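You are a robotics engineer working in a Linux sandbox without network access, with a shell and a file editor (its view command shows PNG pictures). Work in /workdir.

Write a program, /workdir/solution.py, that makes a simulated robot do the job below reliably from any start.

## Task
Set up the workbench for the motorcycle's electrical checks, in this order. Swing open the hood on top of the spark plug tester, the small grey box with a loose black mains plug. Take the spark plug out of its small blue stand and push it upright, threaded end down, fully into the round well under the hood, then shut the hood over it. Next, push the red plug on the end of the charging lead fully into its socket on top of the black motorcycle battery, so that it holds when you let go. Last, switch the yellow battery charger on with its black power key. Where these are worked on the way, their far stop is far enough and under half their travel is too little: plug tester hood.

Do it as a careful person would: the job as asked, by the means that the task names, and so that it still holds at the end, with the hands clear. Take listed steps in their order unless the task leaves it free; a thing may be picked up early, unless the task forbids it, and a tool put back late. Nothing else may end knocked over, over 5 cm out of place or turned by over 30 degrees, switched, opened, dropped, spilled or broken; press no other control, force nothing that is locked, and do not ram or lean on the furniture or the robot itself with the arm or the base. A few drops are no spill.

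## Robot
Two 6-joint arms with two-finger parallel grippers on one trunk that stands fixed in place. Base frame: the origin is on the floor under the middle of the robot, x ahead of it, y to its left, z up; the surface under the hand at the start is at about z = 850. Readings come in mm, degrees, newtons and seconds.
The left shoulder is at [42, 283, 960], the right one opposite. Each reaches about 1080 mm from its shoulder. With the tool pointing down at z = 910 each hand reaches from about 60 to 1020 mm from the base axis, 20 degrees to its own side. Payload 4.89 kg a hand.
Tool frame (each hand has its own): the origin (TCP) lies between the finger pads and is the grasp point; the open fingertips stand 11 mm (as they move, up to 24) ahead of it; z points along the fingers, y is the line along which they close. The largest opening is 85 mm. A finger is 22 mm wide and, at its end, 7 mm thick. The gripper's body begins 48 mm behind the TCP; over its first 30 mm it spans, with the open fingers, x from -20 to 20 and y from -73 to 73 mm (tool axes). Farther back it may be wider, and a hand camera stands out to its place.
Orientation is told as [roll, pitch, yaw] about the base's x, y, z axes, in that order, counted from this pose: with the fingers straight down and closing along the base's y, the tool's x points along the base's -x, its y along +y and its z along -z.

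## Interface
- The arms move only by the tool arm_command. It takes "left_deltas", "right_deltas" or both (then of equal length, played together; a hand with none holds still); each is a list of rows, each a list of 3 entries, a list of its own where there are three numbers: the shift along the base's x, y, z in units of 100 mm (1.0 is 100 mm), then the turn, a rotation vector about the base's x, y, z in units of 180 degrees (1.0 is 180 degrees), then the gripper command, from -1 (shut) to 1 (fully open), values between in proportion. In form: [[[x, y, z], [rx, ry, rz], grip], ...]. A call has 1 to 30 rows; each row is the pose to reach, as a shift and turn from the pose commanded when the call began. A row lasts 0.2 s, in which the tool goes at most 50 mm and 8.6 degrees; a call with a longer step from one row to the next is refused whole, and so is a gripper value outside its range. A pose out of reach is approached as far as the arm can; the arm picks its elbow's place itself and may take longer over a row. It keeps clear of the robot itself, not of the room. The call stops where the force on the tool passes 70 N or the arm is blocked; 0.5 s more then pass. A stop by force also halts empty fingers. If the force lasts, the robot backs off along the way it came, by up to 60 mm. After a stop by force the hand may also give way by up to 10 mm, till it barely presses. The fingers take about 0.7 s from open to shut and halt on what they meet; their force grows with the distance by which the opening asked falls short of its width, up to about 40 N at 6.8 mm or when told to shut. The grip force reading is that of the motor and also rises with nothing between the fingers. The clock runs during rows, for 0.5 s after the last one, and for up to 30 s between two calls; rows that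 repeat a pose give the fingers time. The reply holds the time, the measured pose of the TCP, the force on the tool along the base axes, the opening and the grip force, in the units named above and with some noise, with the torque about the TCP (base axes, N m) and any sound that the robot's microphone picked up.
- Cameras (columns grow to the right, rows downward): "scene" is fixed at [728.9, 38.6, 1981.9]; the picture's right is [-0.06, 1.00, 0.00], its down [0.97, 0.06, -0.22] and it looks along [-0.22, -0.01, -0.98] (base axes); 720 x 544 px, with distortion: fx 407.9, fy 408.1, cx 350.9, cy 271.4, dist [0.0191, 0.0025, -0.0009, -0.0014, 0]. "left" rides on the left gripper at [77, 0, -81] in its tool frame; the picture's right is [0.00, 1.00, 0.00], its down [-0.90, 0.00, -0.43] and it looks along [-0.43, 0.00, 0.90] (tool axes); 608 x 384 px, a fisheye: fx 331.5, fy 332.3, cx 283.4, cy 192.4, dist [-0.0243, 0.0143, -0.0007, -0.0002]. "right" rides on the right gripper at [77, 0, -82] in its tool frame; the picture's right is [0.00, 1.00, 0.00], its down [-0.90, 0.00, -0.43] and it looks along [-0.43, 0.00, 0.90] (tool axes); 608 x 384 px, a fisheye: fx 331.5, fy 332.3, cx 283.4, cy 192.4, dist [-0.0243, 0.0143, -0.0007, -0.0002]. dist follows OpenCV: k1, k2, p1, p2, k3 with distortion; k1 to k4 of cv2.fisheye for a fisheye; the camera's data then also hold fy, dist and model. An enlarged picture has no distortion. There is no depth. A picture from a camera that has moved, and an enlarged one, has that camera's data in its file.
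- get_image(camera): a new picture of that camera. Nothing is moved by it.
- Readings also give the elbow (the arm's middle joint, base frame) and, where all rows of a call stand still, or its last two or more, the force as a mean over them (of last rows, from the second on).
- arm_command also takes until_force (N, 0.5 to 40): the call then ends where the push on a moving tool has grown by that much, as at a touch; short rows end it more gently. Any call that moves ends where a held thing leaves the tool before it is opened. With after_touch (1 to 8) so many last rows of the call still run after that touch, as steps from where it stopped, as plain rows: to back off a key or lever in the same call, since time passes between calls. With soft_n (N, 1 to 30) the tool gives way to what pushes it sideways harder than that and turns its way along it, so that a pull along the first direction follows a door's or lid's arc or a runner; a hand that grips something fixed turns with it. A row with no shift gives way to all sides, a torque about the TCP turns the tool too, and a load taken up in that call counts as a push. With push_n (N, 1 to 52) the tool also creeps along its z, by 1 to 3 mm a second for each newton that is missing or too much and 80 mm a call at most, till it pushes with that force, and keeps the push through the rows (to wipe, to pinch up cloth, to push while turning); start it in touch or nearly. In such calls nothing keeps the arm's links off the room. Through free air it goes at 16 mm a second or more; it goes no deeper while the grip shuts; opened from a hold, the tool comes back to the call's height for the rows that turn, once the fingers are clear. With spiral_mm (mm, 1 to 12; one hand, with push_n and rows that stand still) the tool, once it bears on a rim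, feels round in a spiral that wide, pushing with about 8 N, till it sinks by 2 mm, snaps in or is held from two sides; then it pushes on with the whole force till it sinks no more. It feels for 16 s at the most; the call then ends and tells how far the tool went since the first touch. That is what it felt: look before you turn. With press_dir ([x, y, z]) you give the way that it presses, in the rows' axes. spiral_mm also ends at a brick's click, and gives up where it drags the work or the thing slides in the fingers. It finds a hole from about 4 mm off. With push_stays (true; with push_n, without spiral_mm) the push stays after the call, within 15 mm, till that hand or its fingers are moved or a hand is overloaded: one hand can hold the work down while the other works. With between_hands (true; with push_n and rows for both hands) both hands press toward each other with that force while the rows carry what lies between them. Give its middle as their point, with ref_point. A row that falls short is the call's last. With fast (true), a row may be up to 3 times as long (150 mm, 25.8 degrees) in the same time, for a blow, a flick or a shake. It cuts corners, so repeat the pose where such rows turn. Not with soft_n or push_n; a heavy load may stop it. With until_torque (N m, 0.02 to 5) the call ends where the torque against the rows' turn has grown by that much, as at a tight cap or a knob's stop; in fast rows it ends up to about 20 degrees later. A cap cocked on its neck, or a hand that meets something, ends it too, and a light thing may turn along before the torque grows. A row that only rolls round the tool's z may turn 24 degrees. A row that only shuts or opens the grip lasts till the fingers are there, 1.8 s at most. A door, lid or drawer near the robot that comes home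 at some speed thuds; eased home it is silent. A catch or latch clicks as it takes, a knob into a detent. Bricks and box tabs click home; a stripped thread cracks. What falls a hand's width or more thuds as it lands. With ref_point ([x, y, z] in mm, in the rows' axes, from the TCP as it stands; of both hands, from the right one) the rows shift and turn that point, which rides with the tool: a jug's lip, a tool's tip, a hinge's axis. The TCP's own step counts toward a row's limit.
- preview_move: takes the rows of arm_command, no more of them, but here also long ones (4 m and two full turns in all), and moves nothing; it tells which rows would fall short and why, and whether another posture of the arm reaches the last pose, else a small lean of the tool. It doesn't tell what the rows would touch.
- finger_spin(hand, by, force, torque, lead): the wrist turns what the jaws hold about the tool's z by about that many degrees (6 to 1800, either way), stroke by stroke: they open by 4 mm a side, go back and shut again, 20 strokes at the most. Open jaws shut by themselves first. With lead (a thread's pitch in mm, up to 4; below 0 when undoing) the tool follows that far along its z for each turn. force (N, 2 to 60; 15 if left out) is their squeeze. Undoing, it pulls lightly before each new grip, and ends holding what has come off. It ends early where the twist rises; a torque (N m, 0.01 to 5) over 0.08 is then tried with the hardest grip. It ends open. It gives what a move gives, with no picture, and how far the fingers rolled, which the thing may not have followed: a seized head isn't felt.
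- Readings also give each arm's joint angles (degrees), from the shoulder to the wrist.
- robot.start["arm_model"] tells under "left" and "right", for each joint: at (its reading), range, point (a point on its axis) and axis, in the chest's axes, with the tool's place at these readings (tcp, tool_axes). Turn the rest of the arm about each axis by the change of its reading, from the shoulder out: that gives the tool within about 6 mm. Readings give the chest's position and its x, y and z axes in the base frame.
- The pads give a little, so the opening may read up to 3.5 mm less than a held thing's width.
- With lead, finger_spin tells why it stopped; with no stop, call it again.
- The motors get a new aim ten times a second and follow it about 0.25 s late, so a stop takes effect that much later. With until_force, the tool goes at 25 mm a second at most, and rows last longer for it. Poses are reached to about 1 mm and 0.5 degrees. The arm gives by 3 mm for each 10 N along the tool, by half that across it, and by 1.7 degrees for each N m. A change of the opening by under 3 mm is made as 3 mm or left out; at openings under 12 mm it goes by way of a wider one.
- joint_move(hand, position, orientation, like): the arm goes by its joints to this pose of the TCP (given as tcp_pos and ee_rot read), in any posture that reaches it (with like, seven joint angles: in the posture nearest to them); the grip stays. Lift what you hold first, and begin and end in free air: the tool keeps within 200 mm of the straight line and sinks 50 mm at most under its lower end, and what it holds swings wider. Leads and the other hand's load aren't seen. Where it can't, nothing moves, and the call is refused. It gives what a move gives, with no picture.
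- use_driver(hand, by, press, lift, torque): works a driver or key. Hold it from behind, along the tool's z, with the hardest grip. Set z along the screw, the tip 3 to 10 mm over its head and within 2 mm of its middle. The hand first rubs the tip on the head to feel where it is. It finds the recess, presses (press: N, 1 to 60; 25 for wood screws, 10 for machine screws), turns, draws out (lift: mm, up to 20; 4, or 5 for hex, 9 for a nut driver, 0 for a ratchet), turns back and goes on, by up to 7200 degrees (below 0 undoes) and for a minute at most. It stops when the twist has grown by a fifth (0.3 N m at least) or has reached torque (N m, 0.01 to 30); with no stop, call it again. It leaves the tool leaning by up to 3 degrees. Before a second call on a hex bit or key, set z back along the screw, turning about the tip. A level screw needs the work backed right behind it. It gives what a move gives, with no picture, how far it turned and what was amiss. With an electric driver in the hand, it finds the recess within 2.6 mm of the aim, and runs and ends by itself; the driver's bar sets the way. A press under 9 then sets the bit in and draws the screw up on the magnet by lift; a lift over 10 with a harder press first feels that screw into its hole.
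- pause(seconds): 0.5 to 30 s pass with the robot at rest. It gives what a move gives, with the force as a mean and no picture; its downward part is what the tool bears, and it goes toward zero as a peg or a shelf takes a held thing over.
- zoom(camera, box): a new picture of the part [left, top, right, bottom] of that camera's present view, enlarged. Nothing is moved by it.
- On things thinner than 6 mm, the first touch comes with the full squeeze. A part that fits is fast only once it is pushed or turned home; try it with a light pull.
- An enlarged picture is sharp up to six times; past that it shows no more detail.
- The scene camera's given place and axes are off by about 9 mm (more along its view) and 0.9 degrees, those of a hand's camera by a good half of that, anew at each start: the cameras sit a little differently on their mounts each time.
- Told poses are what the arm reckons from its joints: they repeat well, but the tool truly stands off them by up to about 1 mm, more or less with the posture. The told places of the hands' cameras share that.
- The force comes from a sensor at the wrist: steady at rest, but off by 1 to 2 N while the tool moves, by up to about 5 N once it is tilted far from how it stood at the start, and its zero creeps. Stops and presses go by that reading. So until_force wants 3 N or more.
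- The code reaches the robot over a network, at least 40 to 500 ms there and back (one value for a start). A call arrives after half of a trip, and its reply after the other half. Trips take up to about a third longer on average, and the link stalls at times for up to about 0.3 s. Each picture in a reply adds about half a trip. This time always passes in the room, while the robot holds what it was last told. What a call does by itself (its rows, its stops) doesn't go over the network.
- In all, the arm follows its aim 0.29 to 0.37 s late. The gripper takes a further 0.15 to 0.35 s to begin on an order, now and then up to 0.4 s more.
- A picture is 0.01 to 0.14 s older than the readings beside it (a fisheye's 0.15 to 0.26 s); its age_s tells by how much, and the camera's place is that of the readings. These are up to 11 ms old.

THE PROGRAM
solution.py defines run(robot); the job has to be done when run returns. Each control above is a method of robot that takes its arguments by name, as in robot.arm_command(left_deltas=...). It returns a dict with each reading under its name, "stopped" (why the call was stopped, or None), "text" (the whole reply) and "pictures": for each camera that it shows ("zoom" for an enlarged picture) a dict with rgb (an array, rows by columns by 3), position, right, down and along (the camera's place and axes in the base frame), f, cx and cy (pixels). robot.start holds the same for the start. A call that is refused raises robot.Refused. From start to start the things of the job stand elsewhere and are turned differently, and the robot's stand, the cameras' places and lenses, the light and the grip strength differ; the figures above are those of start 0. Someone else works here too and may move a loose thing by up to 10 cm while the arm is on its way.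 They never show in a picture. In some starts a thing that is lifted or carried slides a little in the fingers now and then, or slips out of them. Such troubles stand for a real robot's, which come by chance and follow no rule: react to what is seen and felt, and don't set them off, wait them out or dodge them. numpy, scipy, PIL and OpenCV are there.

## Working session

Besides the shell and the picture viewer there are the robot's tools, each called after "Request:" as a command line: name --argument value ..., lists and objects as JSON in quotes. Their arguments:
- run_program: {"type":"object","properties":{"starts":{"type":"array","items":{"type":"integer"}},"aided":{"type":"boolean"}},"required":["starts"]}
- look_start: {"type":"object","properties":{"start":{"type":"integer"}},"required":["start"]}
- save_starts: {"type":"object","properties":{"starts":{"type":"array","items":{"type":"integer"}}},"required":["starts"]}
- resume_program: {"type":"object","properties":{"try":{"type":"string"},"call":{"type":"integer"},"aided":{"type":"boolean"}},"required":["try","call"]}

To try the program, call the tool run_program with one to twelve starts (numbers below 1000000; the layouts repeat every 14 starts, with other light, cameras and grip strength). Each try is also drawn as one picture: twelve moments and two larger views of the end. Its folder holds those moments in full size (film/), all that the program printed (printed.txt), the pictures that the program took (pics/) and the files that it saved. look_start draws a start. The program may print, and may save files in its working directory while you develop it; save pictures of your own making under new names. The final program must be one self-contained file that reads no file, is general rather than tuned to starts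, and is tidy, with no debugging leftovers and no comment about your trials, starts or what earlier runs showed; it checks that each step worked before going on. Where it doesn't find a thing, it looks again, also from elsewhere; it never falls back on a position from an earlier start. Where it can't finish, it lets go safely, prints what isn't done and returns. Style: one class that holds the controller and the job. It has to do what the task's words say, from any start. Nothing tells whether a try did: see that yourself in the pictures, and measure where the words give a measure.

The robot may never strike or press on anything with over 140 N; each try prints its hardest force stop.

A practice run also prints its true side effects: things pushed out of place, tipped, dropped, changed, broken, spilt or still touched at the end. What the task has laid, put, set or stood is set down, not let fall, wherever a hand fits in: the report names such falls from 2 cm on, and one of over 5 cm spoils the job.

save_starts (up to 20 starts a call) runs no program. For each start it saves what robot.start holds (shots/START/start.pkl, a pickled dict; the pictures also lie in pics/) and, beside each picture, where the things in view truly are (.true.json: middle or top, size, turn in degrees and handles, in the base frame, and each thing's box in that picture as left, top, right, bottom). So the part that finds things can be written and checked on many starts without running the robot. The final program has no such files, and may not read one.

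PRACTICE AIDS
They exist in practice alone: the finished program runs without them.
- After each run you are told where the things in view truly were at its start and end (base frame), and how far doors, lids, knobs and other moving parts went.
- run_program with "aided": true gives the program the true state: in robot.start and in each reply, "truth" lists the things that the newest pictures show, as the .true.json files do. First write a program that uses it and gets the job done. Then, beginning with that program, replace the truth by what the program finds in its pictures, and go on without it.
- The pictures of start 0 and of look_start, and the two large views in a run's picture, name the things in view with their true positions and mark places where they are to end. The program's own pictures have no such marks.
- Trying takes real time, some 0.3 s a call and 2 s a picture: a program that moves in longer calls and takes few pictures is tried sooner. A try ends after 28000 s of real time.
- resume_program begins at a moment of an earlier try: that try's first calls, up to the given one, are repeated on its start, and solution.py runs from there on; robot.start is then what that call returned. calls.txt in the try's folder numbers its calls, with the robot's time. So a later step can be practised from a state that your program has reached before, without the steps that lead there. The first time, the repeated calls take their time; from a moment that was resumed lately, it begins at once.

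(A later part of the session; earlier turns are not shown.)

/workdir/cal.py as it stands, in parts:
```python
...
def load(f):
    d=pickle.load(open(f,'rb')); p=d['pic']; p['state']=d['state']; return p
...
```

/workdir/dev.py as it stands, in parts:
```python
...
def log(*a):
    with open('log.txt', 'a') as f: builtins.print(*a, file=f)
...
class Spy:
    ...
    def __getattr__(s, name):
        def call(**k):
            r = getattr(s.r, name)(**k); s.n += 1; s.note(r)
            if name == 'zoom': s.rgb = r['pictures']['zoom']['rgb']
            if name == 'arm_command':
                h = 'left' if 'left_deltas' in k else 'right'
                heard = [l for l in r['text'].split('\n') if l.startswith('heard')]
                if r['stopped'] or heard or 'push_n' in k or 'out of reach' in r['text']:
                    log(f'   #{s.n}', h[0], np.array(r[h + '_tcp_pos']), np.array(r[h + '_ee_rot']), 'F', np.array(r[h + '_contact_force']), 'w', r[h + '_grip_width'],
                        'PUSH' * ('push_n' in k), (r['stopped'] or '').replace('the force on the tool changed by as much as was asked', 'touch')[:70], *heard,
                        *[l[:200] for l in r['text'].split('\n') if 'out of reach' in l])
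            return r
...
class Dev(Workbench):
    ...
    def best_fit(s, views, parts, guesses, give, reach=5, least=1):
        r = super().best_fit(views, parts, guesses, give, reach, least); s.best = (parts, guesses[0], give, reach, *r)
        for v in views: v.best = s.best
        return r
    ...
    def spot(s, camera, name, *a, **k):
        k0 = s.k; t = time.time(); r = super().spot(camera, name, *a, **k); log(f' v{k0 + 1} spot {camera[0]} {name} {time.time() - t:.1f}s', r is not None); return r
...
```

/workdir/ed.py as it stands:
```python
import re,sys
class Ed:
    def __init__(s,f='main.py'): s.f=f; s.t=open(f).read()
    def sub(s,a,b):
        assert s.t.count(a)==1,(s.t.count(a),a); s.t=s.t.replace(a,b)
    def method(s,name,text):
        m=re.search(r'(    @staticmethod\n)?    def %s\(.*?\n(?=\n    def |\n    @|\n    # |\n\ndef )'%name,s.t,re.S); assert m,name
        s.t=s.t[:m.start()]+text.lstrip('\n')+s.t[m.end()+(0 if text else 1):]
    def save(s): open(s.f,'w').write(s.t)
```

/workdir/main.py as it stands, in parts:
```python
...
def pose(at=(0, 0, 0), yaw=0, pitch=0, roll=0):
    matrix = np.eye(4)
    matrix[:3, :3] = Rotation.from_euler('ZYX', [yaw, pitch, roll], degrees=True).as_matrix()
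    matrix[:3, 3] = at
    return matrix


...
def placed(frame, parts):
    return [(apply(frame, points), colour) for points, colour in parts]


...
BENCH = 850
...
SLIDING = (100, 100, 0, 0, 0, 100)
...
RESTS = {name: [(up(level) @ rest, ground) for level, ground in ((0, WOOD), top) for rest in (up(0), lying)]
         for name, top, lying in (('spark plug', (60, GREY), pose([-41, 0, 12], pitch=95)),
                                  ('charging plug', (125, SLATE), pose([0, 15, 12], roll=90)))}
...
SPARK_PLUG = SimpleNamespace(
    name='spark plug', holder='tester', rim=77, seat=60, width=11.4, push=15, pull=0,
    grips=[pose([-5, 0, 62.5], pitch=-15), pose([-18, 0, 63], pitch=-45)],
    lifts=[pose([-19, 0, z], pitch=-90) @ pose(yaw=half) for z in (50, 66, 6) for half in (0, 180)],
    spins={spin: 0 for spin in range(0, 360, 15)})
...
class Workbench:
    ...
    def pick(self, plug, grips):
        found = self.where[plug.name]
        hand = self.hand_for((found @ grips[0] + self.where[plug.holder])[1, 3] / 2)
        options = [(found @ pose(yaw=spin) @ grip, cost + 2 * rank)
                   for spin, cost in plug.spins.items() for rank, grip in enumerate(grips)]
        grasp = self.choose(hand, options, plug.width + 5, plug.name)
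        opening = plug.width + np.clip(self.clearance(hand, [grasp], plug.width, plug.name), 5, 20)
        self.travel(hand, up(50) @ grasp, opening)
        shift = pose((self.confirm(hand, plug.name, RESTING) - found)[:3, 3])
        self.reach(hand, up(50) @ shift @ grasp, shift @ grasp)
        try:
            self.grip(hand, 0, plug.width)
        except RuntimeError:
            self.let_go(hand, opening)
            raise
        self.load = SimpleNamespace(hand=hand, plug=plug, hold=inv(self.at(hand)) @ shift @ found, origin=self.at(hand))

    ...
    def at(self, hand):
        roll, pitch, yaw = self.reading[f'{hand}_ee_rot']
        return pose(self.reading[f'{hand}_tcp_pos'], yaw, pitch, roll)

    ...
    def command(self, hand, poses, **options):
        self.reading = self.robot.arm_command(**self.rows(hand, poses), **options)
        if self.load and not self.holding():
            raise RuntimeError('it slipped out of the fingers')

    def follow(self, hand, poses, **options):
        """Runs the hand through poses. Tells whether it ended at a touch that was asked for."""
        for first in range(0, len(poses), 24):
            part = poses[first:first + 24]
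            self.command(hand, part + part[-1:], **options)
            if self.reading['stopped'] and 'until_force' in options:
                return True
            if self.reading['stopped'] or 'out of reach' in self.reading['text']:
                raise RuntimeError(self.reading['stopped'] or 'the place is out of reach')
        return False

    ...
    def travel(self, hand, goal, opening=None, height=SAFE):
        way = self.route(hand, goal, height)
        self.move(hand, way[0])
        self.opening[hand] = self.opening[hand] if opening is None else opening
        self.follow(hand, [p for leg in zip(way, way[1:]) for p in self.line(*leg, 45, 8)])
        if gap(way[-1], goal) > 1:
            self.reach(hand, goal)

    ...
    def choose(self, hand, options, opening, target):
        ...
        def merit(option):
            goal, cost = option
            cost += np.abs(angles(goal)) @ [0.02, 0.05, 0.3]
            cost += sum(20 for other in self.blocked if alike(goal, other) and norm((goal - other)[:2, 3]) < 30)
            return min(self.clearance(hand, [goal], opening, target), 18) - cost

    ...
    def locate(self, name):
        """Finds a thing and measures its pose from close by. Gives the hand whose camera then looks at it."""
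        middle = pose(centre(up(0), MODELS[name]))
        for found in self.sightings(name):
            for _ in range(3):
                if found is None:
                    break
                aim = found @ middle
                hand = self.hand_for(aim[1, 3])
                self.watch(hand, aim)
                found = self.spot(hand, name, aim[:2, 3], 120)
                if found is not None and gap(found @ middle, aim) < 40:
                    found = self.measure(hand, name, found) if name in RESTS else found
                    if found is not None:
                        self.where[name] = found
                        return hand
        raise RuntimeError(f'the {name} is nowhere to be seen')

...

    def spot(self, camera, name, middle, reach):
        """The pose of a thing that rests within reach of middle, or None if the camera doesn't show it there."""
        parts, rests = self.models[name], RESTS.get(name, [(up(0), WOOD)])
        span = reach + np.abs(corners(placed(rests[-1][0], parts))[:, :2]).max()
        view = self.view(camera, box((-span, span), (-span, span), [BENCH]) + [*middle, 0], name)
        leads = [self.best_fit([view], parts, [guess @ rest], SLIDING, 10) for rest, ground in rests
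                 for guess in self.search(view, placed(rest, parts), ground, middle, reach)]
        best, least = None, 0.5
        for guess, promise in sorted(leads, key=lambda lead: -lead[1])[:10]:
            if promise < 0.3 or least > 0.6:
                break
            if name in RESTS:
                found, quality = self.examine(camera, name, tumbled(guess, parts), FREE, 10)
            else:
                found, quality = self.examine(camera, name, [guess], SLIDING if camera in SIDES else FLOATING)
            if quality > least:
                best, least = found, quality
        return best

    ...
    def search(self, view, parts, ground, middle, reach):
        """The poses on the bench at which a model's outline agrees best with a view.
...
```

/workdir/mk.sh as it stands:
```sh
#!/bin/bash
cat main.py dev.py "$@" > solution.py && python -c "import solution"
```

```bash
cd /workdir && sed -n '/DROP spark/,/measure spark/p' runs/023_start25/log.txt | cut -c1-150 | grep -v 'q0.[0-2]' | awk 'NR<22 || /spot|!!|q0.[5-9]/' | head -60
```

```text
DROP spark plug 0.52 [382.8  80.5 165.2]
!! Could not spark: it slipped out of the fingers
  v43 #154 check r tester q0.98  [399.9 -50.3 850. ] [0.1 0.  0. ] err [-0.1 -0.3]
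 v42 spot r tester 7.7s True
  v46 #164 check l stand q0.92  [420.6 170.2 850. ] [0.1 0.  0. ] err [0.6 0.2]
 v45 spot l stand 5.4s True
  v49 #172 check l spark plug q0.59  [401.3 131.1 865.7] [-77.   80.8 155.1] err [-0.8 -0.   1.8] tilt 96
  v50 #174 check l spark plug q0.33 NO [397.8 163.  812.2] [-174.3   10.8   -7.6] err [13.8 -6.2 -5.9] tilt 96
 v48 spot l spark plug 15.1s True
  v54 #184 check l spark plug q0.44 NO [407.4 135.7 836.6] [ -24.1   75.2 -151.6] err [  6.5   4.7 -30.7] tilt 96
 v52 spot l spark plug 12.4s False
  v56 #190 check s spark plug q0.41 NO [698.8 278.3 854.5] [92.1 -2.5 -5.2] err [318.1 113.3  37.3] tilt 96
  v57 #192 check s spark plug q0.33 NO [700.1 408.8 871. ] [ 65.1  78.3 160. ] err [319.9 205.7   5.1] tilt 96
  v62 #202 check s spark plug q0.37 NO [1095.    21.9  840.3] [89.7  0.3  2.6] err [ 719.9 -140.9   23.2] tilt 96
 v55 spot s spark plug 38.0s False
  v67 #214 check l spark plug q0.34 NO [400.2 149.  809. ] [-93.2  -0.5  10.1] err [ 16.  -13.3  -8.7] tilt 96
  v68 #216 check l spark plug q0.33 NO [523.3 172.9 948.3] [-133.2   39.6   -5.3] err [131.3 -11.6 121.7] tilt 96
  v69 #218 check l spark plug q0.46  [614.8  72.  804.6] [-164.4   59.5  115.2] err [242.3 -51.2 -62.2] tilt 96
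  v73 #226 check l spark plug q0.30 NO [395.3 140.  865.5] [  16.7   84.4 -113.5] err [-8.1  8.3  5.9] tilt 96
 v66 spot l spark plug 48.8s False
  v78 #240 check r spark plug q0.33 NO [ 670.  -392.6  856.8] [110.9  84.6  -5.7] err [ 274.8 -519.1    2.6] tilt 96
  v79 #242 check r spark plug q0.50  [583.2  44.2 842.9] [-113.    77.4  166.9] err [212.9 -79.3 -23.8] tilt 96
 v77 spot r spark plug 44.6s True
 v88 spot l spark plug 18.9s False
  v93 #278 check r spark plug q0.51  [577.1  33.  868.1] [ -77.6   86.5 -166.9] err [200.7 -89.1   7.7] tilt 96
  v94 #280 check r spark plug q0.50  [580.4 114.5 779. ] [96.5  3.8 -0.8] err [202.5 -45.9 -38.1] tilt 96
 v92 spot r spark plug 35.8s True
  v102 #300 check l spark plug q0.50  [592.5 148.5 813.6] [-128.7   65.6  -29.2] err [210.8 -52.4 -29.6] tilt 96
 v101 spot l spark plug 23.3s False
  v109 #316 check l spark plug q0.51  [579.3  67.4 822.7] [ -33.1   75.5 -121.7] err [203.9 -55.  -40.7] tilt 96
 v107 spot l spark plug 39.9s True
 v118 spot l spark plug 25.4s False
!! Could not spark: the spark plug is nowhere to be seen
  v125 #354 check r tester q0.98  [400.1 -50.4 850. ] [0.1 0.  0. ] err [ 0.1 -0.4]
 v124 spot r tester 6.2s True
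  v128 #364 check l stand q0.92  [420.4 170.  850. ] [0.1 0.  0. ] err [ 0.4 -0. ]
 v127 spot l stand 4.5s True
  v132 #374 check l spark plug q0.59  [401.7 131.3 865.2] [-73.8  81.1 158.2] err [-0.4  0.2  1.3] tilt 96
 v130 spot l spark plug 18.4s True
 v135 spot l spark plug 13.8s False
 v139 spot s spark plug 37.1s False
 v150 spot l spark plug 41.3s False
 v160 spot r spark plug 34.6s False
  v170 #462 check r spark plug q0.50  [577.6  34.1 866. ] [ -51.8   86.1 -140.9] err [201.3 -88.    5.9] tilt 96
 v169 spot r spark plug 30.2s False
 v178 spot l spark plug 38.3s False
!! Could not spark: the spark plug is nowhere to be seen
  v190 #510 check r tester q0.98  [399.8 -50.3 850. ] [0. 0. 0.] err [-0.2 -0.3]
 v189 spot r tester 4.9s True
  v193 #520 check l stand q0.92  [420.5 169.9 850. ] [0. 0. 0.] err [ 0.5 -0.1]
 v192 spot l stand 3.9s True
  v197 #530 check l spark plug q0.56  [401.1 131.9 866.1] [ -48.    86.4 -178.2] err [-2.3  0.1  5.5] tilt 96
 v195 spot l spark plug 14.5s True
  v200 #538 check l spark plug q0.62  [404.1 132.9 854.5] [-157.5   86.6   71.8] err [ 0.4  0.9 -2.7] tilt 96
 v199 spot l spark plug 6.5s True
  v202 #546 measure spark plug q0.55 [402.3 131.9 862. ] [129.1 -85.  180. ] tilt 95 err [-0.4  0.6  0.4] tilt 96 -52.0
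!! Could not spark: it slipped out of the fingers
  v227 #681 check r tester q0.98  [399.8 -50.1 850. ] [0.1 0.  0. ] err [-0.2 -0.1]
 v226 spot r tester 4.4s True
 v229 spot l stand 4.5s True
```

```bash
cd /workdir && python show.py 023_start25 48 49 52 54 135 200 202 55
```

```text
(no output)
```

View /workdir/tmp/a.png

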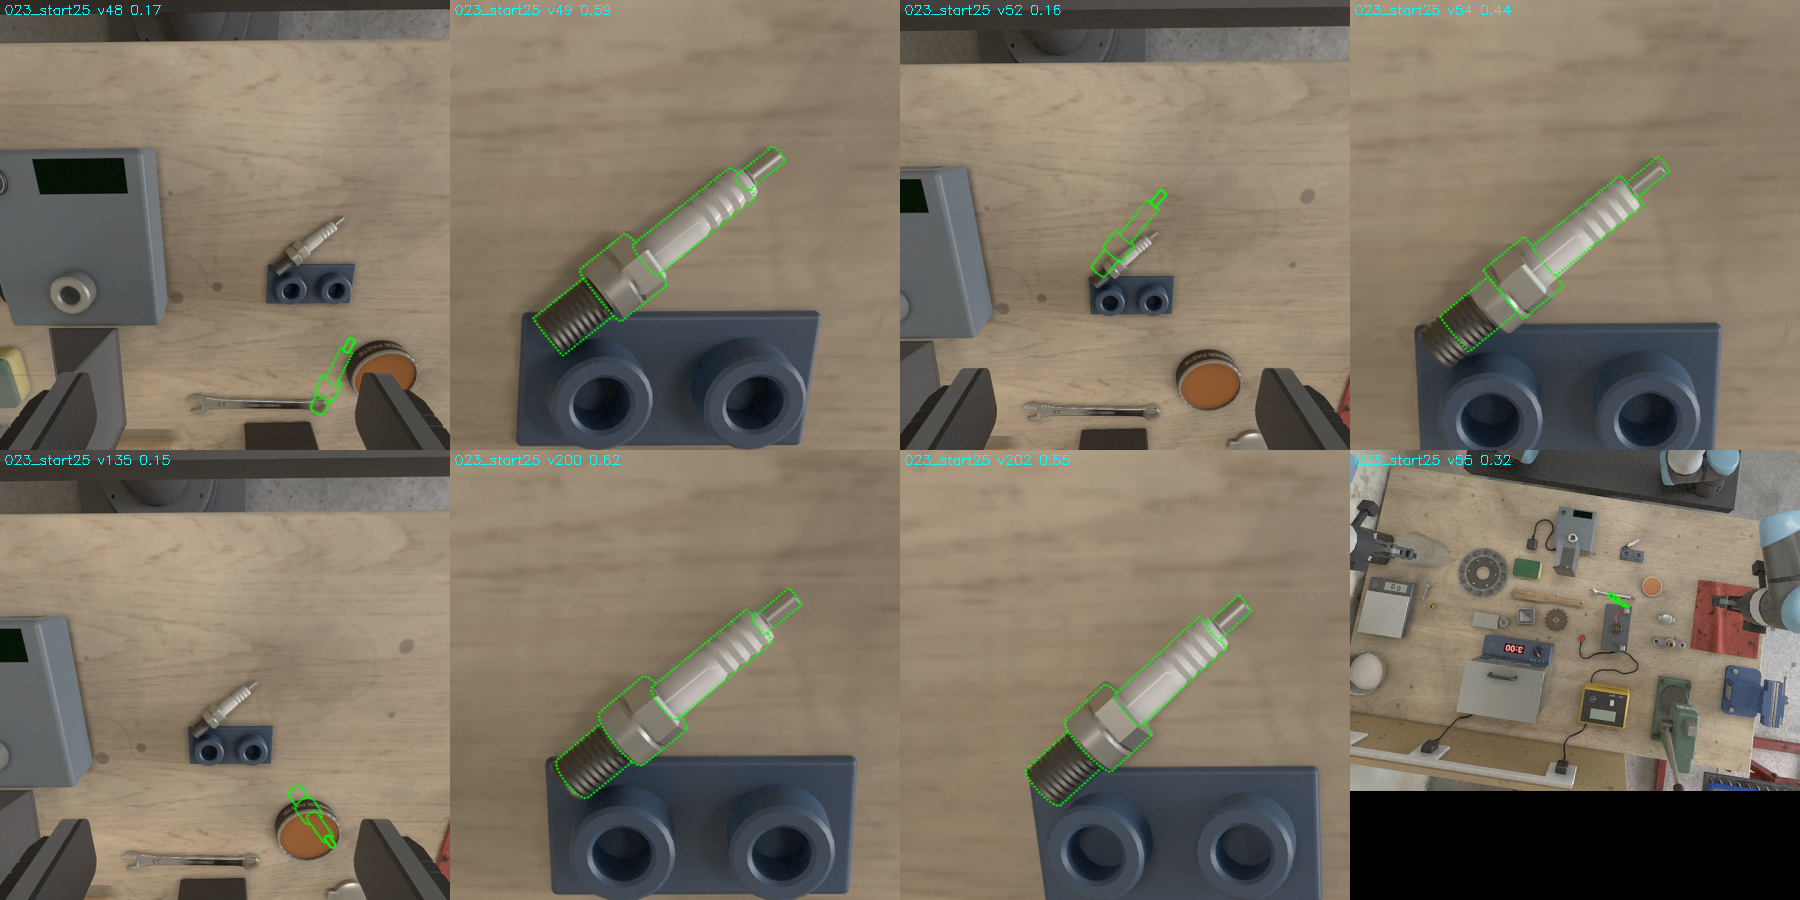

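```bash
cd /workdir && cat > e4.py <<'EOF'
from ed import Ed
e=Ed()
e.sub('''    def spot(self, camera, name, middle, reach):
''','''    def spot(self, camera, name, middle, reach, hints=()):
''')
e.sub('''        leads = [self.best_fit([view], parts, [guess @ rest], SLIDING, 10) for rest, ground in rests
                 for guess in self.search(view, placed(rest, parts), ground, middle, reach)]
''','''        guesses = [guess @ rest for rest, ground in rests
                   for guess in self.search(view, placed(rest, parts), ground, middle, reach)]
        leads = [self.best_fit([view], parts, [guess], SLIDING, 10) for guess in [*hints, *guesses]]
''')
e.sub('''found = self.spot(hand, name, aim[:2, 3], 120)''','''found = self.spot(hand, name, aim[:2, 3], 120, [found] if name in RESTS else [])''')
e.sub('''        for first in range(0, len(poses), 24):
            part = poses[first:first + 24]
''','''        for first in range(0, len(poses), 22):
            part = poses[first:first + 22]
''')
e.sub("[0.02, 0.05, 0.3]","[0.04, 0.05, 0.3]")
e.sub("plug.width, plug.name), 5, 20)","plug.width, plug.name), 6, 14)")
e.save()
d=Ed('dev.py')
d.sub("            if name == 'zoom':","            if name == 'preview_move' and 'fall short' in r['text']: log(f'   #{s.n} preview', r['text'][:230].replace('\\n', ' '))\n            if name == 'zoom':")
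d.save()
EOF
python e4.py && cat > exfault3.py <<'EOF'


class Fault(Dev):
    """The whole job, with the red plug let slip twice and the spark plug once, anywhere on the way."""
    def plug_in(s, plug):
        if not hasattr(s, 'rng'):
            s.rng = np.random.default_rng(int(abs(s.lens['scene']['position'][0]) * 10)); s.left = {'spark plug': 1, 'charging plug': 2}; s.first = {}
        super().plug_in(plug); log('RESULT in', plug.name)
    def pick(s, plug, grips):
        s.first.setdefault(plug.name, s.where[plug.name]); super().pick(plug, grips)
    def carry(s):
        super().carry()
        hand, plug = s.load.hand, s.load.plug
        if s.left[plug.name]:
            spark = plug is SPARK_PLUG
            a = s.first[plug.name][:2, 3]; b = s.where[plug.holder][:2, 3] + [-20, 20] * np.array(spark)
            t = np.clip(s.rng.choice([s.rng.uniform(-.1, .1), s.rng.uniform(.8, 1.1)]) if spark else s.rng.uniform(.3, 1.1), 0, 1); foot = s.at(hand) @ s.load.hold
            goal = pose([*(a + t * (b - a) - foot[:2, 3] + s.rng.uniform(-3, 3, 2)), 10]) @ s.at(hand); s.travel(hand, goal, height=BENCH)
            rows = s.rows(hand, [s.at(hand)] * 3)
            for r in rows[hand + '_deltas']: r[2] = -0.1
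            s.reading = s.robot.arm_command(**rows); s.left[plug.name] -= 1; log('DROP', plug.name, f'{t:.2f}', goal[:3, 3] - [0, 0, BENCH])
            s.command(hand, [s.at(hand)] * 2)
Dev = Fault
EOF
./mk.sh exfault3.py
```

```text
(no output)
```

Request:
run_program --starts '[30,33,34,36,37,38]' --aided true

```text
start 30: the program ran to its end; ended at 662 s after 418 calls; force stops 0; side effects: none; picture: runs/024_start30/film.png
truly, at the start (base frame, mm): plug tester hood middle [385.0, -100.0, 973.0], turned to -0.0 degrees (shut 0.0, open 80.0); spark plug middle [420.0, 143.0, 896.0], turned -90.0 degrees; plug tester well top [400.0, -100.0, 910.0], turned -90.0 degrees; motorcycle battery middle [690.0, 87.0, 921.0], turned -179.0 degrees; charger power key middle [935.0, 58.0, 924.0], slid to -0.0 (shut 0.0, open 2.0); plug test key middle [310.0, -149.0, 911.0], slid to -0.0 (shut 0.0, open 2.0); spark plug stand middle [420.0, 120.0, 861.0], turned -90.0 degrees; copper paste tin middle [525.0, 210.0, 863.0], turned -90.0 degrees; spark plug tester middle [364.0, -100.0, 889.0], turned -90.0 degrees; spark plug tester cord middle [391.0, -209.0, 868.0]; spanner middle [580.0, 70.0, 854.0], turned -90.0 degrees; spark plug tester plug middle [440.0, -250.0, 871.0], turned -90.0 degrees; radiator cap middle [635.0, 280.0, 856.0], turned -90.0 degrees
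truly, at the end (base frame, mm): plug tester hood middle [385.0, -99.0, 973.0], turned to 0.0 degrees (shut 0.0, open 80.0); spark plug middle [399.0, -99.0, 951.0], turned -59.0 degrees; plug tester well top [400.0, -99.0, 910.0], turned -89.0 degrees; motorcycle battery middle [690.0, 87.0, 921.0], turned -179.0 degrees; charger power key middle [935.0, 58.0, 924.0], slid to -0.0 (shut 0.0, open 2.0); measuring jug middle [530.0, -620.0, 922.0], turned -90.0 degrees; brake disc middle [570.0, -420.0, 852.0], turned -90.0 degrees; red workshop rag middle [600.0, 504.0, 855.0], its own corners [[470.0, 629.0, 853.0], [472.0, 382.0, 855.0], [729.0, 383.0, 853.0], [730.0, 630.0, 854.0]], 98% lying open; press ram middle [910.0, 340.0, 1045.0], slid to 0.0 (shut 0.0, open 36.0); bronze bush middle [720.0, 300.0, 890.0], slid to 0.0 (shut 0.0, open 26.0); lid middle [540.0, -800.0, 1065.0], turned -180.0 degrees; sponge middle [530.0, -255.0, 866.0]; spark plug tester plug middle [440.0, -250.0, 871.0], turned -90.0 degrees; radiator cap middle [635.0, 280.0, 856.0], turned -90.0 degrees; brake pad middle [740.0, -375.0, 855.0], turned -90.0 degrees; suspension rocker middle [720.0, 300.0, 864.0], turned -90.0 degrees
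truly, parts that move: plug tester hood turns from 0 (shut) to 80 (open) degrees: -0 at the start, -0 to 80 on the way, 0 at the end; charger power key slides from 0 (shut) to 2 (open) mm: -0 at the start, -0 to -0 on the way, -0 at the end; plug test key slides from 0 (shut) to 2 (open) mm: -0 at the start, -0 to -0 on the way, -0 at the end; press ram slides from 0 (shut) to 36 (open) mm: 0 at the start, 0 to 0 on the way, 0 at the end; bronze bush slides from 0 (shut) to 26 (open) mm: 0 at the start, 0 to 0 on the way, 0 at the end; bath start key slides from 0 (shut) to 2 (open) mm: -0 at the start, -0 to -0 on the way, -0 at the end; bath timer dial turns from 0 (shut) to 90 (open) degrees: 0 at the start, 0 to 0 on the way, 0 at the end; high tension contact slides from 0 (shut) to 5 (open) mm: -0 at the start, -0 to -0 on the way, -0 at the end
Could not push the spark plug into the well: it slipped out of the fingers
Could not push the charging plug into the battery: the place is out of reach
Could not push the charging plug into the battery: the place is out of reach
Could not push the charging plug into the battery: the place is out of reach
Could not push the charging plug into the battery: the place is out of reach
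Could not push the charging plug into the battery: the place is out of reach
Not done: push the charging plug into the battery; switch the charger on

start 33: the program ran to its end; ended at 783 s after 458 calls; force stops 0; side effects: none; picture: runs/024_start33/film.png
truly, at the start (base frame, mm): plug tester hood middle [385.0, -50.0, 973.0], turned to -0.0 degrees (shut 0.0, open 80.0); spark plug middle [420.0, 192.0, 896.0], turned -90.0 degrees; motorcycle battery middle [657.0, 165.0, 921.0], turned 88.0 degrees; charger power key middle [935.0, 108.0, 924.0], slid to -0.0 (shut 0.0, open 2.0); plug test key middle [310.0, -99.0, 911.0], slid to -0.0 (shut 0.0, open 2.0); spark plug stand middle [420.0, 170.0, 861.0], turned -90.0 degrees; copper paste tin middle [525.0, 260.0, 863.0], turned -90.0 degrees; spark plug tester middle [364.0, -50.0, 889.0], turned -90.0 degrees; spark plug tester plug middle [440.0, -200.0, 871.0], turned -90.0 degrees; spark plug tester cord middle [391.0, -159.0, 868.0]; spanner middle [580.0, 120.0, 854.0], turned -90.0 degrees
truly, at the end (base frame, mm): plug tester hood middle [386.0, -50.0, 973.0], turned to 0.0 degrees (shut 0.0, open 80.0); spark plug middle [399.0, -50.0, 951.0], turned -101.0 degrees; plug tester well top [400.0, -50.0, 910.0], turned -90.0 degrees; motorcycle battery middle [657.0, 165.0, 921.0], turned 88.0 degrees; charger power key middle [935.0, 108.0, 924.0], slid to -0.0 (shut 0.0, open 2.0); measuring jug middle [530.0, -570.0, 922.0], turned -90.0 degrees; lid middle [540.0, -750.0, 1065.0], turned 180.0 degrees; charging plug middle [658.0, 165.0, 993.0], turned -114.0 degrees; bronze bush middle [720.0, 350.0, 890.0], slid to 0.0 (shut 0.0, open 26.0); brake disc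 middle [570.0, -370.0, 852.0], turned -90.0 degrees; press ram middle [910.0, 390.0, 1045.0], slid to 0.0 (shut 0.0, open 36.0); radiator cap middle [635.0, 330.0, 856.0], turned -90.0 degrees; red workshop rag middle [600.0, 554.0, 855.0], its own corners [[470.0, 679.0, 853.0], [472.0, 432.0, 855.0], [729.0, 432.0, 853.0], [730.0, 680.0, 854.0]], 97% lying open; copper paste tin middle [525.0, 260.0, 863.0], turned -90.0 degrees; suspension rocker middle [720.0, 350.0, 864.0], turned -90.0 degrees; M10 hex bolt middle [670.0, -564.0, 858.0], turned -10.0 degrees
truly, parts that move: plug tester hood turns from 0 (shut) to 80 (open) degrees: -0 at the start, -0 to 80 on the way, 0 at the end; charger power key slides from 0 (shut) to 2 (open) mm: -0 at the start, -0 to 1.5 on the way, -0 at the end; plug test key slides from 0 (shut) to 2 (open) mm: -0 at the start, -0 to -0 on the way, -0 at the end; bronze bush slides from 0 (shut) to 26 (open) mm: 0 at the start, 0 to 0 on the way, 0 at the end; press ram slides from 0 (shut) to 36 (open) mm: 0 at the start, 0 to 0 on the way, 0 at the end; press lever turns from 0 (shut) to 114 (open) degrees: 0 at the start, 0 to 0 on the way, 0 at the end; bath timer dial turns from 0 (shut) to 90 (open) degrees: 0 at the start, 0 to 0 on the way, 0 at the end; bath start key slides from 0 (shut) to 2 (open) mm: -0 at the start, -0 to -0 on the way, -0 at the end
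Could not push the spark plug into the well: it slipped out of the fingers
Could not push the spark plug into the well: stopped in row 3 (left hand): the held thing left the tool; the commanded pose is now the measured one
Could not push the charging plug into the battery: it slipped out of the fingers
Could not push the charging plug into the battery: it slipped out of the fingers
The workbench is set up.

start 34: the program ran to its end; ended at 660 s after 444 calls; force stops 0; side effects: none; picture: runs/024_start34/film.png
truly, at the start (base frame, mm): plug tester hood middle [385.0, -50.0, 973.0], turned to -0.0 degrees (shut 0.0, open 80.0); spark plug middle [420.0, 193.0, 896.0], turned -90.0 degrees; motorcycle battery middle [697.0, 158.0, 921.0], turned -91.0 degrees; charger power key middle [935.0, 108.0, 924.0], slid to -0.0 (shut 0.0, open 2.0); plug test key middle [310.0, -99.0, 911.0], slid to -0.0 (shut 0.0, open 2.0); spark plug tester middle [364.0, -50.0, 889.0], turned -90.0 degrees; spark plug tester cord middle [391.0, -159.0, 868.0]; spark plug tester plug middle [440.0, -200.0, 871.0], turned -90.0 degrees; spark plug stand middle [420.0, 170.0, 861.0], turned -90.0 degrees; sponge middle [530.0, -205.0, 866.0]
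truly, at the end (base frame, mm): plug tester hood middle [385.0, -50.0, 973.0], turned to -0.0 degrees (shut 0.0, open 80.0); spark plug middle [399.0, -51.0, 951.0], turned -76.0 degrees; plug tester well top [400.0, -50.0, 910.0], turned -90.0 degrees; motorcycle battery middle [697.0, 158.0, 921.0], turned -91.0 degrees; charger power key middle [935.0, 108.0, 924.0], slid to -0.0 (shut 0.0, open 2.0); measuring jug middle [530.0, -570.0, 922.0], turned -90.0 degrees; lid middle [540.0, -750.0, 1065.0], turned -180.0 degrees; charging plug middle [697.0, 158.0, 993.0], turned -104.0 degrees; bronze bush middle [720.0, 350.0, 890.0], slid to 0.0 (shut 0.0, open 26.0); brake disc middle [570.0, -370.0, 852.0], turned -90.0 degrees; press ram middle [910.0, 390.0, 1045.0], slid to 0.0 (shut 0.0, open 36.0); radiator cap middle [635.0, 330.0, 856.0], turned -90.0 degrees; red workshop rag middle [600.0, 554.0, 855.0], its own corners [[470.0, 679.0, 853.0], [472.0, 432.0, 855.0], [729.0, 433.0, 853.0], [730.0, 680.0, 854.0]], 97% lying open; copper paste tin middle [525.0, 260.0, 863.0], turned -90.0 degrees; suspension rocker middle [720.0, 350.0, 864.0], turned -90.0 degrees; press lever middle [986.0, 340.0, 1190.0], turned to 0.0 degrees (shut 0.0, open 114.0)
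truly, parts that move: plug tester hood turns from 0 (shut) to 80 (open) degrees: -0 at the start, -0 to 80 on the way, -0 at the end; charger power key slides from 0 (shut) to 2 (open) mm: -0 at the start, -0 to 1.5 on the way, -0 at the end; plug test key slides from 0 (shut) to 2 (open) mm: -0 at the start, -0 to -0 on the way, -0 at the end; bronze bush slides from 0 (shut) to 26 (open) mm: 0 at the start, 0 to 0 on the way, 0 at the end; press ram slides from 0 (shut) to 36 (open) mm: 0 at the start, 0 to 0 on the way, 0 at the end; press lever turns from 0 (shut) to 114 (open) degrees: 0 at the start, 0 to 0 on the way, 0 at the end; bath timer dial turns from 0 (shut) to 90 (open) degrees: 0 at the start, 0 to 0 on the way, 0 at the end; bath start key slides from 0 (shut) to 2 (open) mm: -0 at the start, -0 to -0 on the way, -0 at the end
Could not push the spark plug into the well: it slipped out of the fingers
Could not push the charging plug into the battery: it slipped out of the fingers
Could not push the charging plug into the battery: it slipped out of the fingers
The workbench is set up.

start 36: the program ran to its end; ended at 725 s after 465 calls; force stops 0; side effects: none; picture: runs/024_start36/film.png
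truly, at the start (base frame, mm): plug tester hood middle [385.0, 0.0, 973.0], turned to -0.0 degrees (shut 0.0, open 80.0); spark plug middle [420.0, 242.0, 896.0], turned -90.0 degrees; plug tester well top [400.0, 0.0, 910.0], turned -90.0 degrees; motorcycle battery middle [681.0, 233.0, 921.0], turned -103.0 degrees; charger power key middle [935.0, 158.0, 924.0], slid to -0.0 (shut 0.0, open 2.0); spark plug tester plug middle [440.0, -150.0, 871.0], turned -90.0 degrees; plug test key middle [310.0, -49.0, 911.0], slid to -0.0 (shut 0.0, open 2.0); spark plug tester middle [364.0, 0.0, 889.0], turned -90.0 degrees; spark plug tester cord middle [391.0, -109.0, 868.0]; sponge middle [530.0, -155.0, 866.0]; wire brush middle [625.0, -60.0, 870.0], turned -90.0 degrees; copper paste tin middle [525.0, 310.0, 863.0], turned -90.0 degrees; spark plug stand middle [420.0, 220.0, 861.0], turned -90.0 degrees; spanner middle [580.0, 170.0, 854.0], turned -90.0 degrees; radiator cap middle [635.0, 380.0, 856.0], turned -90.0 degrees; float bowl middle [700.0, -128.0, 867.0], turned -80.0 degrees
truly, at the end (base frame, mm): plug tester hood middle [385.0, 0.0, 973.0], turned to 0.1 degrees (shut 0.0, open 80.0); spark plug middle [399.0, 0.0, 951.0], turned -120.0 degrees; plug tester well top [400.0, -1.0, 910.0], turned -90.0 degrees; motorcycle battery middle [681.0, 233.0, 921.0], turned -103.0 degrees; charger power key middle [935.0, 158.0, 924.0], slid to -0.0 (shut 0.0, open 2.0); lid middle [540.0, -700.0, 1065.0], turned 180.0 degrees; charging plug middle [681.0, 232.0, 994.0], turned -164.0 degrees; measuring jug middle [530.0, -520.0, 922.0], turned -90.0 degrees; bronze bush middle [720.0, 400.0, 890.0], slid to 0.0 (shut 0.0, open 26.0); press ram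 middle [910.0, 440.0, 1045.0], slid to 0.0 (shut 0.0, open 36.0); radiator cap middle [635.0, 380.0, 856.0], turned -90.0 degrees; copper paste tin middle [525.0, 310.0, 863.0], turned -90.0 degrees; brake disc middle [570.0, -320.0, 852.0], turned -90.0 degrees; motor oil bottle middle [540.0, -700.0, 961.0], turned 180.0 degrees; M10 hex bolt middle [670.0, -514.0, 858.0], turned -10.0 degrees; suspension rocker middle [720.0, 400.0, 864.0], turned -90.0 degrees
truly, parts that move: plug tester hood turns from 0 (shut) to 80 (open) degrees: -0 at the start, -0 to 80 on the way, 0.1 at the end; charger power key slides from 0 (shut) to 2 (open) mm: -0 at the start, -0 to 1.5 on the way, -0 at the end; plug test key slides from 0 (shut) to 2 (open) mm: -0 at the start, -0 to -0 on the way, -0 at the end; bronze bush slides from 0 (shut) to 26 (open) mm: 0 at the start, 0 to 0 on the way, 0 at the end; press ram slides from 0 (shut) to 36 (open) mm: 0 at the start, 0 to 0 on the way, 0 at the end; press lever turns from 0 (shut) to 114 (open) degrees: 0 at the start, 0 to 0 on the way, 0 at the end; bath timer dial turns from 0 (shut) to 90 (open) degrees: 0 at the start, 0 to 0 on the way, 0 at the end; bath start key slides from 0 (shut) to 2 (open) mm: -0 at the start, -0 to -0 on the way, -0 at the end
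Could not push the spark plug into the well: it slipped out of the fingers
Could not push the charging plug into the battery: it slipped out of the fingers
Could not push the charging plug into the battery: the charging plug stands -20 mm proud or does not hold
The workbench is set up.

start 37: the program ran to its end; ended at 677 s after 449 calls; force stops 0; side effects: charge plug was dropped, not set down; picture: runs/024_start37/film.png
truly, at the start (base frame, mm): plug tester hood middle [385.0, -50.0, 973.0], turned to -0.0 degrees (shut 0.0, open 80.0); spark plug middle [420.0, 193.0, 896.0], turned -90.0 degrees; plug tester well top [400.0, -50.0, 910.0], turned -90.0 degrees; motorcycle battery middle [717.0, 190.0, 921.0], turned 93.0 degrees; charger power key middle [935.0, 108.0, 924.0], slid to -0.0 (shut 0.0, open 2.0); spark plug tester plug middle [440.0, -200.0, 871.0], turned -90.0 degrees; plug test key middle [310.0, -99.0, 911.0], slid to -0.0 (shut 0.0, open 2.0); copper paste tin middle [525.0, 260.0, 863.0], turned -90.0 degrees; spark plug tester cord middle [391.0, -159.0, 868.0]; spark plug tester middle [364.0, -50.0, 889.0], turned -90.0 degrees; sponge middle [530.0, -205.0, 866.0]; spark plug stand middle [420.0, 170.0, 861.0], turned -90.0 degrees; radiator cap middle [635.0, 330.0, 856.0], turned -90.0 degrees; wire brush middle [625.0, -110.0, 870.0], turned -90.0 degrees; bronze bush middle [720.0, 350.0, 890.0], slid to 0.0 (shut 0.0, open 26.0); spanner middle [580.0, 120.0, 854.0], turned -90.0 degrees
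truly, at the end (base frame, mm): plug tester hood middle [386.0, -50.0, 973.0], turned to -0.0 degrees (shut 0.0, open 80.0); spark plug middle [399.0, -49.0, 951.0], turned -82.0 degrees; plug tester well top [401.0, -50.0, 910.0], turned -90.0 degrees; motorcycle battery middle [717.0, 190.0, 921.0], turned 93.0 degrees; charger power key middle [935.0, 108.0, 924.0], slid to -0.0 (shut 0.0, open 2.0); measuring jug middle [530.0, -570.0, 922.0], turned -90.0 degrees; lid middle [540.0, -750.0, 1065.0], turned -180.0 degrees; charging plug middle [717.0, 190.0, 993.0], turned -99.0 degrees; bronze bush middle [720.0, 350.0, 890.0], slid to 0.0 (shut 0.0, open 26.0); brake disc middle [570.0, -370.0, 852.0], turned -90.0 degrees; press ram middle [910.0, 390.0, 1045.0], slid to 0.0 (shut 0.0, open 36.0); radiator cap middle [635.0, 330.0, 856.0], turned -90.0 degrees; red workshop rag middle [600.0, 554.0, 855.0], its own corners [[470.0, 679.0, 853.0], [472.0, 432.0, 855.0], [729.0, 433.0, 853.0], [730.0, 680.0, 854.0]], 97% lying open; copper paste tin middle [525.0, 260.0, 863.0], turned -90.0 degrees; suspension rocker middle [720.0, 350.0, 864.0], turned -90.0 degrees; M10 hex bolt middle [670.0, -563.0, 858.0], turned -10.0 degrees
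truly, parts that move: plug tester hood turns from 0 (shut) to 80 (open) degrees: -0 at the start, -0 to 80 on the way, -0 at the end; charger power key slides from 0 (shut) to 2 (open) mm: -0 at the start, -0 to 1.4 on the way, -0 at the end; plug test key slides from 0 (shut) to 2 (open) mm: -0 at the start, -0 to -0 on the way, -0 at the end; bronze bush slides from 0 (shut) to 26 (open) mm: 0 at the start, 0 to 0 on the way, 0 at the end; press ram slides from 0 (shut) to 36 (open) mm: 0 at the start, 0 to 0 on the way, 0 at the end; press lever turns from 0 (shut) to 114 (open) degrees: 0 at the start, 0 to 0 on the way, 0 at the end; bath timer dial turns from 0 (shut) to 90 (open) degrees: 0 at the start, 0 to 0 on the way, 0 at the end; bath start key slides from 0 (shut) to 2 (open) mm: -0 at the start, -0 to -0 on the way, -0 at the end
Could not push the spark plug into the well: it slipped out of the fingers
Could not push the charging plug into the battery: it slipped out of the fingers
Could not push the charging plug into the battery: it slipped out of the fingers
The workbench is set up.

start 38: the program ran to its end; ended at 727 s after 480 calls; force stops 0; side effects: none; picture: runs/024_start38/film.png
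truly, at the start (base frame, mm): plug tester hood middle [385.0, 0.0, 973.0], turned to -0.0 degrees (shut 0.0, open 80.0); spark plug middle [420.0, 242.0, 896.0], turned -90.0 degrees; plug tester well top [400.0, 0.0, 910.0], turned -90.0 degrees; motorcycle battery middle [678.0, 227.0, 921.0], turned -104.0 degrees; charger power key middle [935.0, 158.0, 924.0], slid to -0.0 (shut 0.0, open 2.0); plug test key middle [310.0, -49.0, 911.0], slid to -0.0 (shut 0.0, open 2.0); spark plug tester middle [364.0, 0.0, 889.0], turned -90.0 degrees; spark plug tester cord middle [391.0, -109.0, 868.0]; spark plug tester plug middle [440.0, -150.0, 871.0], turned -90.0 degrees; sponge middle [530.0, -155.0, 866.0]; copper paste tin middle [525.0, 310.0, 863.0], turned -90.0 degrees; spark plug stand middle [420.0, 220.0, 861.0], turned -90.0 degrees; wire brush middle [625.0, -60.0, 870.0], turned -90.0 degrees; radiator cap middle [635.0, 380.0, 856.0], turned -90.0 degrees; spanner middle [580.0, 170.0, 854.0], turned -90.0 degrees
truly, at the end (base frame, mm): plug tester hood middle [385.0, 0.0, 973.0], turned to -0.0 degrees (shut 0.0, open 80.0); spark plug middle [398.0, 0.0, 951.0], turned 180.0 degrees; plug tester well top [400.0, 0.0, 910.0], turned -90.0 degrees; motorcycle battery middle [676.0, 227.0, 921.0], turned -105.0 degrees; charger power key middle [935.0, 158.0, 924.0], slid to -0.0 (shut 0.0, open 2.0); lid middle [540.0, -700.0, 1065.0], turned 180.0 degrees; charging plug middle [649.0, 204.0, 994.0], turned -116.0 degrees; measuring jug middle [530.0, -520.0, 922.0], turned -90.0 degrees; bronze bush middle [720.0, 400.0, 890.0], slid to 0.0 (shut 0.0, open 26.0); press ram middle [910.0, 440.0, 1045.0], slid to 0.0 (shut 0.0, open 36.0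); radiator cap middle [635.0, 380.0, 856.0], turned -90.0 degrees; copper paste tin middle [525.0, 310.0, 863.0], turned -90.0 degrees; brake disc middle [570.0, -320.0, 852.0], turned -90.0 degrees; motor oil bottle middle [540.0, -700.0, 961.0], turned 180.0 degrees; M10 hex bolt middle [670.0, -514.0, 858.0], turned -10.0 degrees; suspension rocker middle [720.0, 400.0, 864.0], turned -90.0 degrees
truly, parts that move: plug tester hood turns from 0 (shut) to 80 (open) degrees: -0 at the start, -0 to 80 on the way, -0 at the end; charger power key slides from 0 (shut) to 2 (open) mm: -0 at the start, -0 to -0 on the way, -0 at the end; plug test key slides from 0 (shut) to 2 (open) mm: -0 at the start, -0 to -0 on the way, -0 at the end; bronze bush slides from 0 (shut) to 26 (open) mm: 0 at the start, 0 to 0 on the way, 0 at the end; press ram slides from 0 (shut) to 36 (open) mm: 0 at the start, 0 to 0 on the way, 0 at the end; press lever turns from 0 (shut) to 114 (open) degrees: 0 at the start, 0 to 0 on the way, 0 at the end; bath timer dial turns from 0 (shut) to 90 (open) degrees: 0 at the start, 0 to 0 on the way, 0 at the end; bath start key slides from 0 (shut) to 2 (open) mm: -0 at the start, -0 to -0 on the way, -0 at the end
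Could not push the spark plug into the well: it slipped out of the fingers
Could not push the spark plug into the well: something is in the way
Could not push the charging plug into the battery: it slipped out of the fingers
Could not push the charging plug into the battery: something is in the way
Could not push the charging plug into the battery: something is in the way
Could not push the charging plug into the battery: the battery is no longer where it was
Could not push the charging plug into the battery: it slipped out of the fingers
Not done: push the charging plug into the battery; switch the charger on
```

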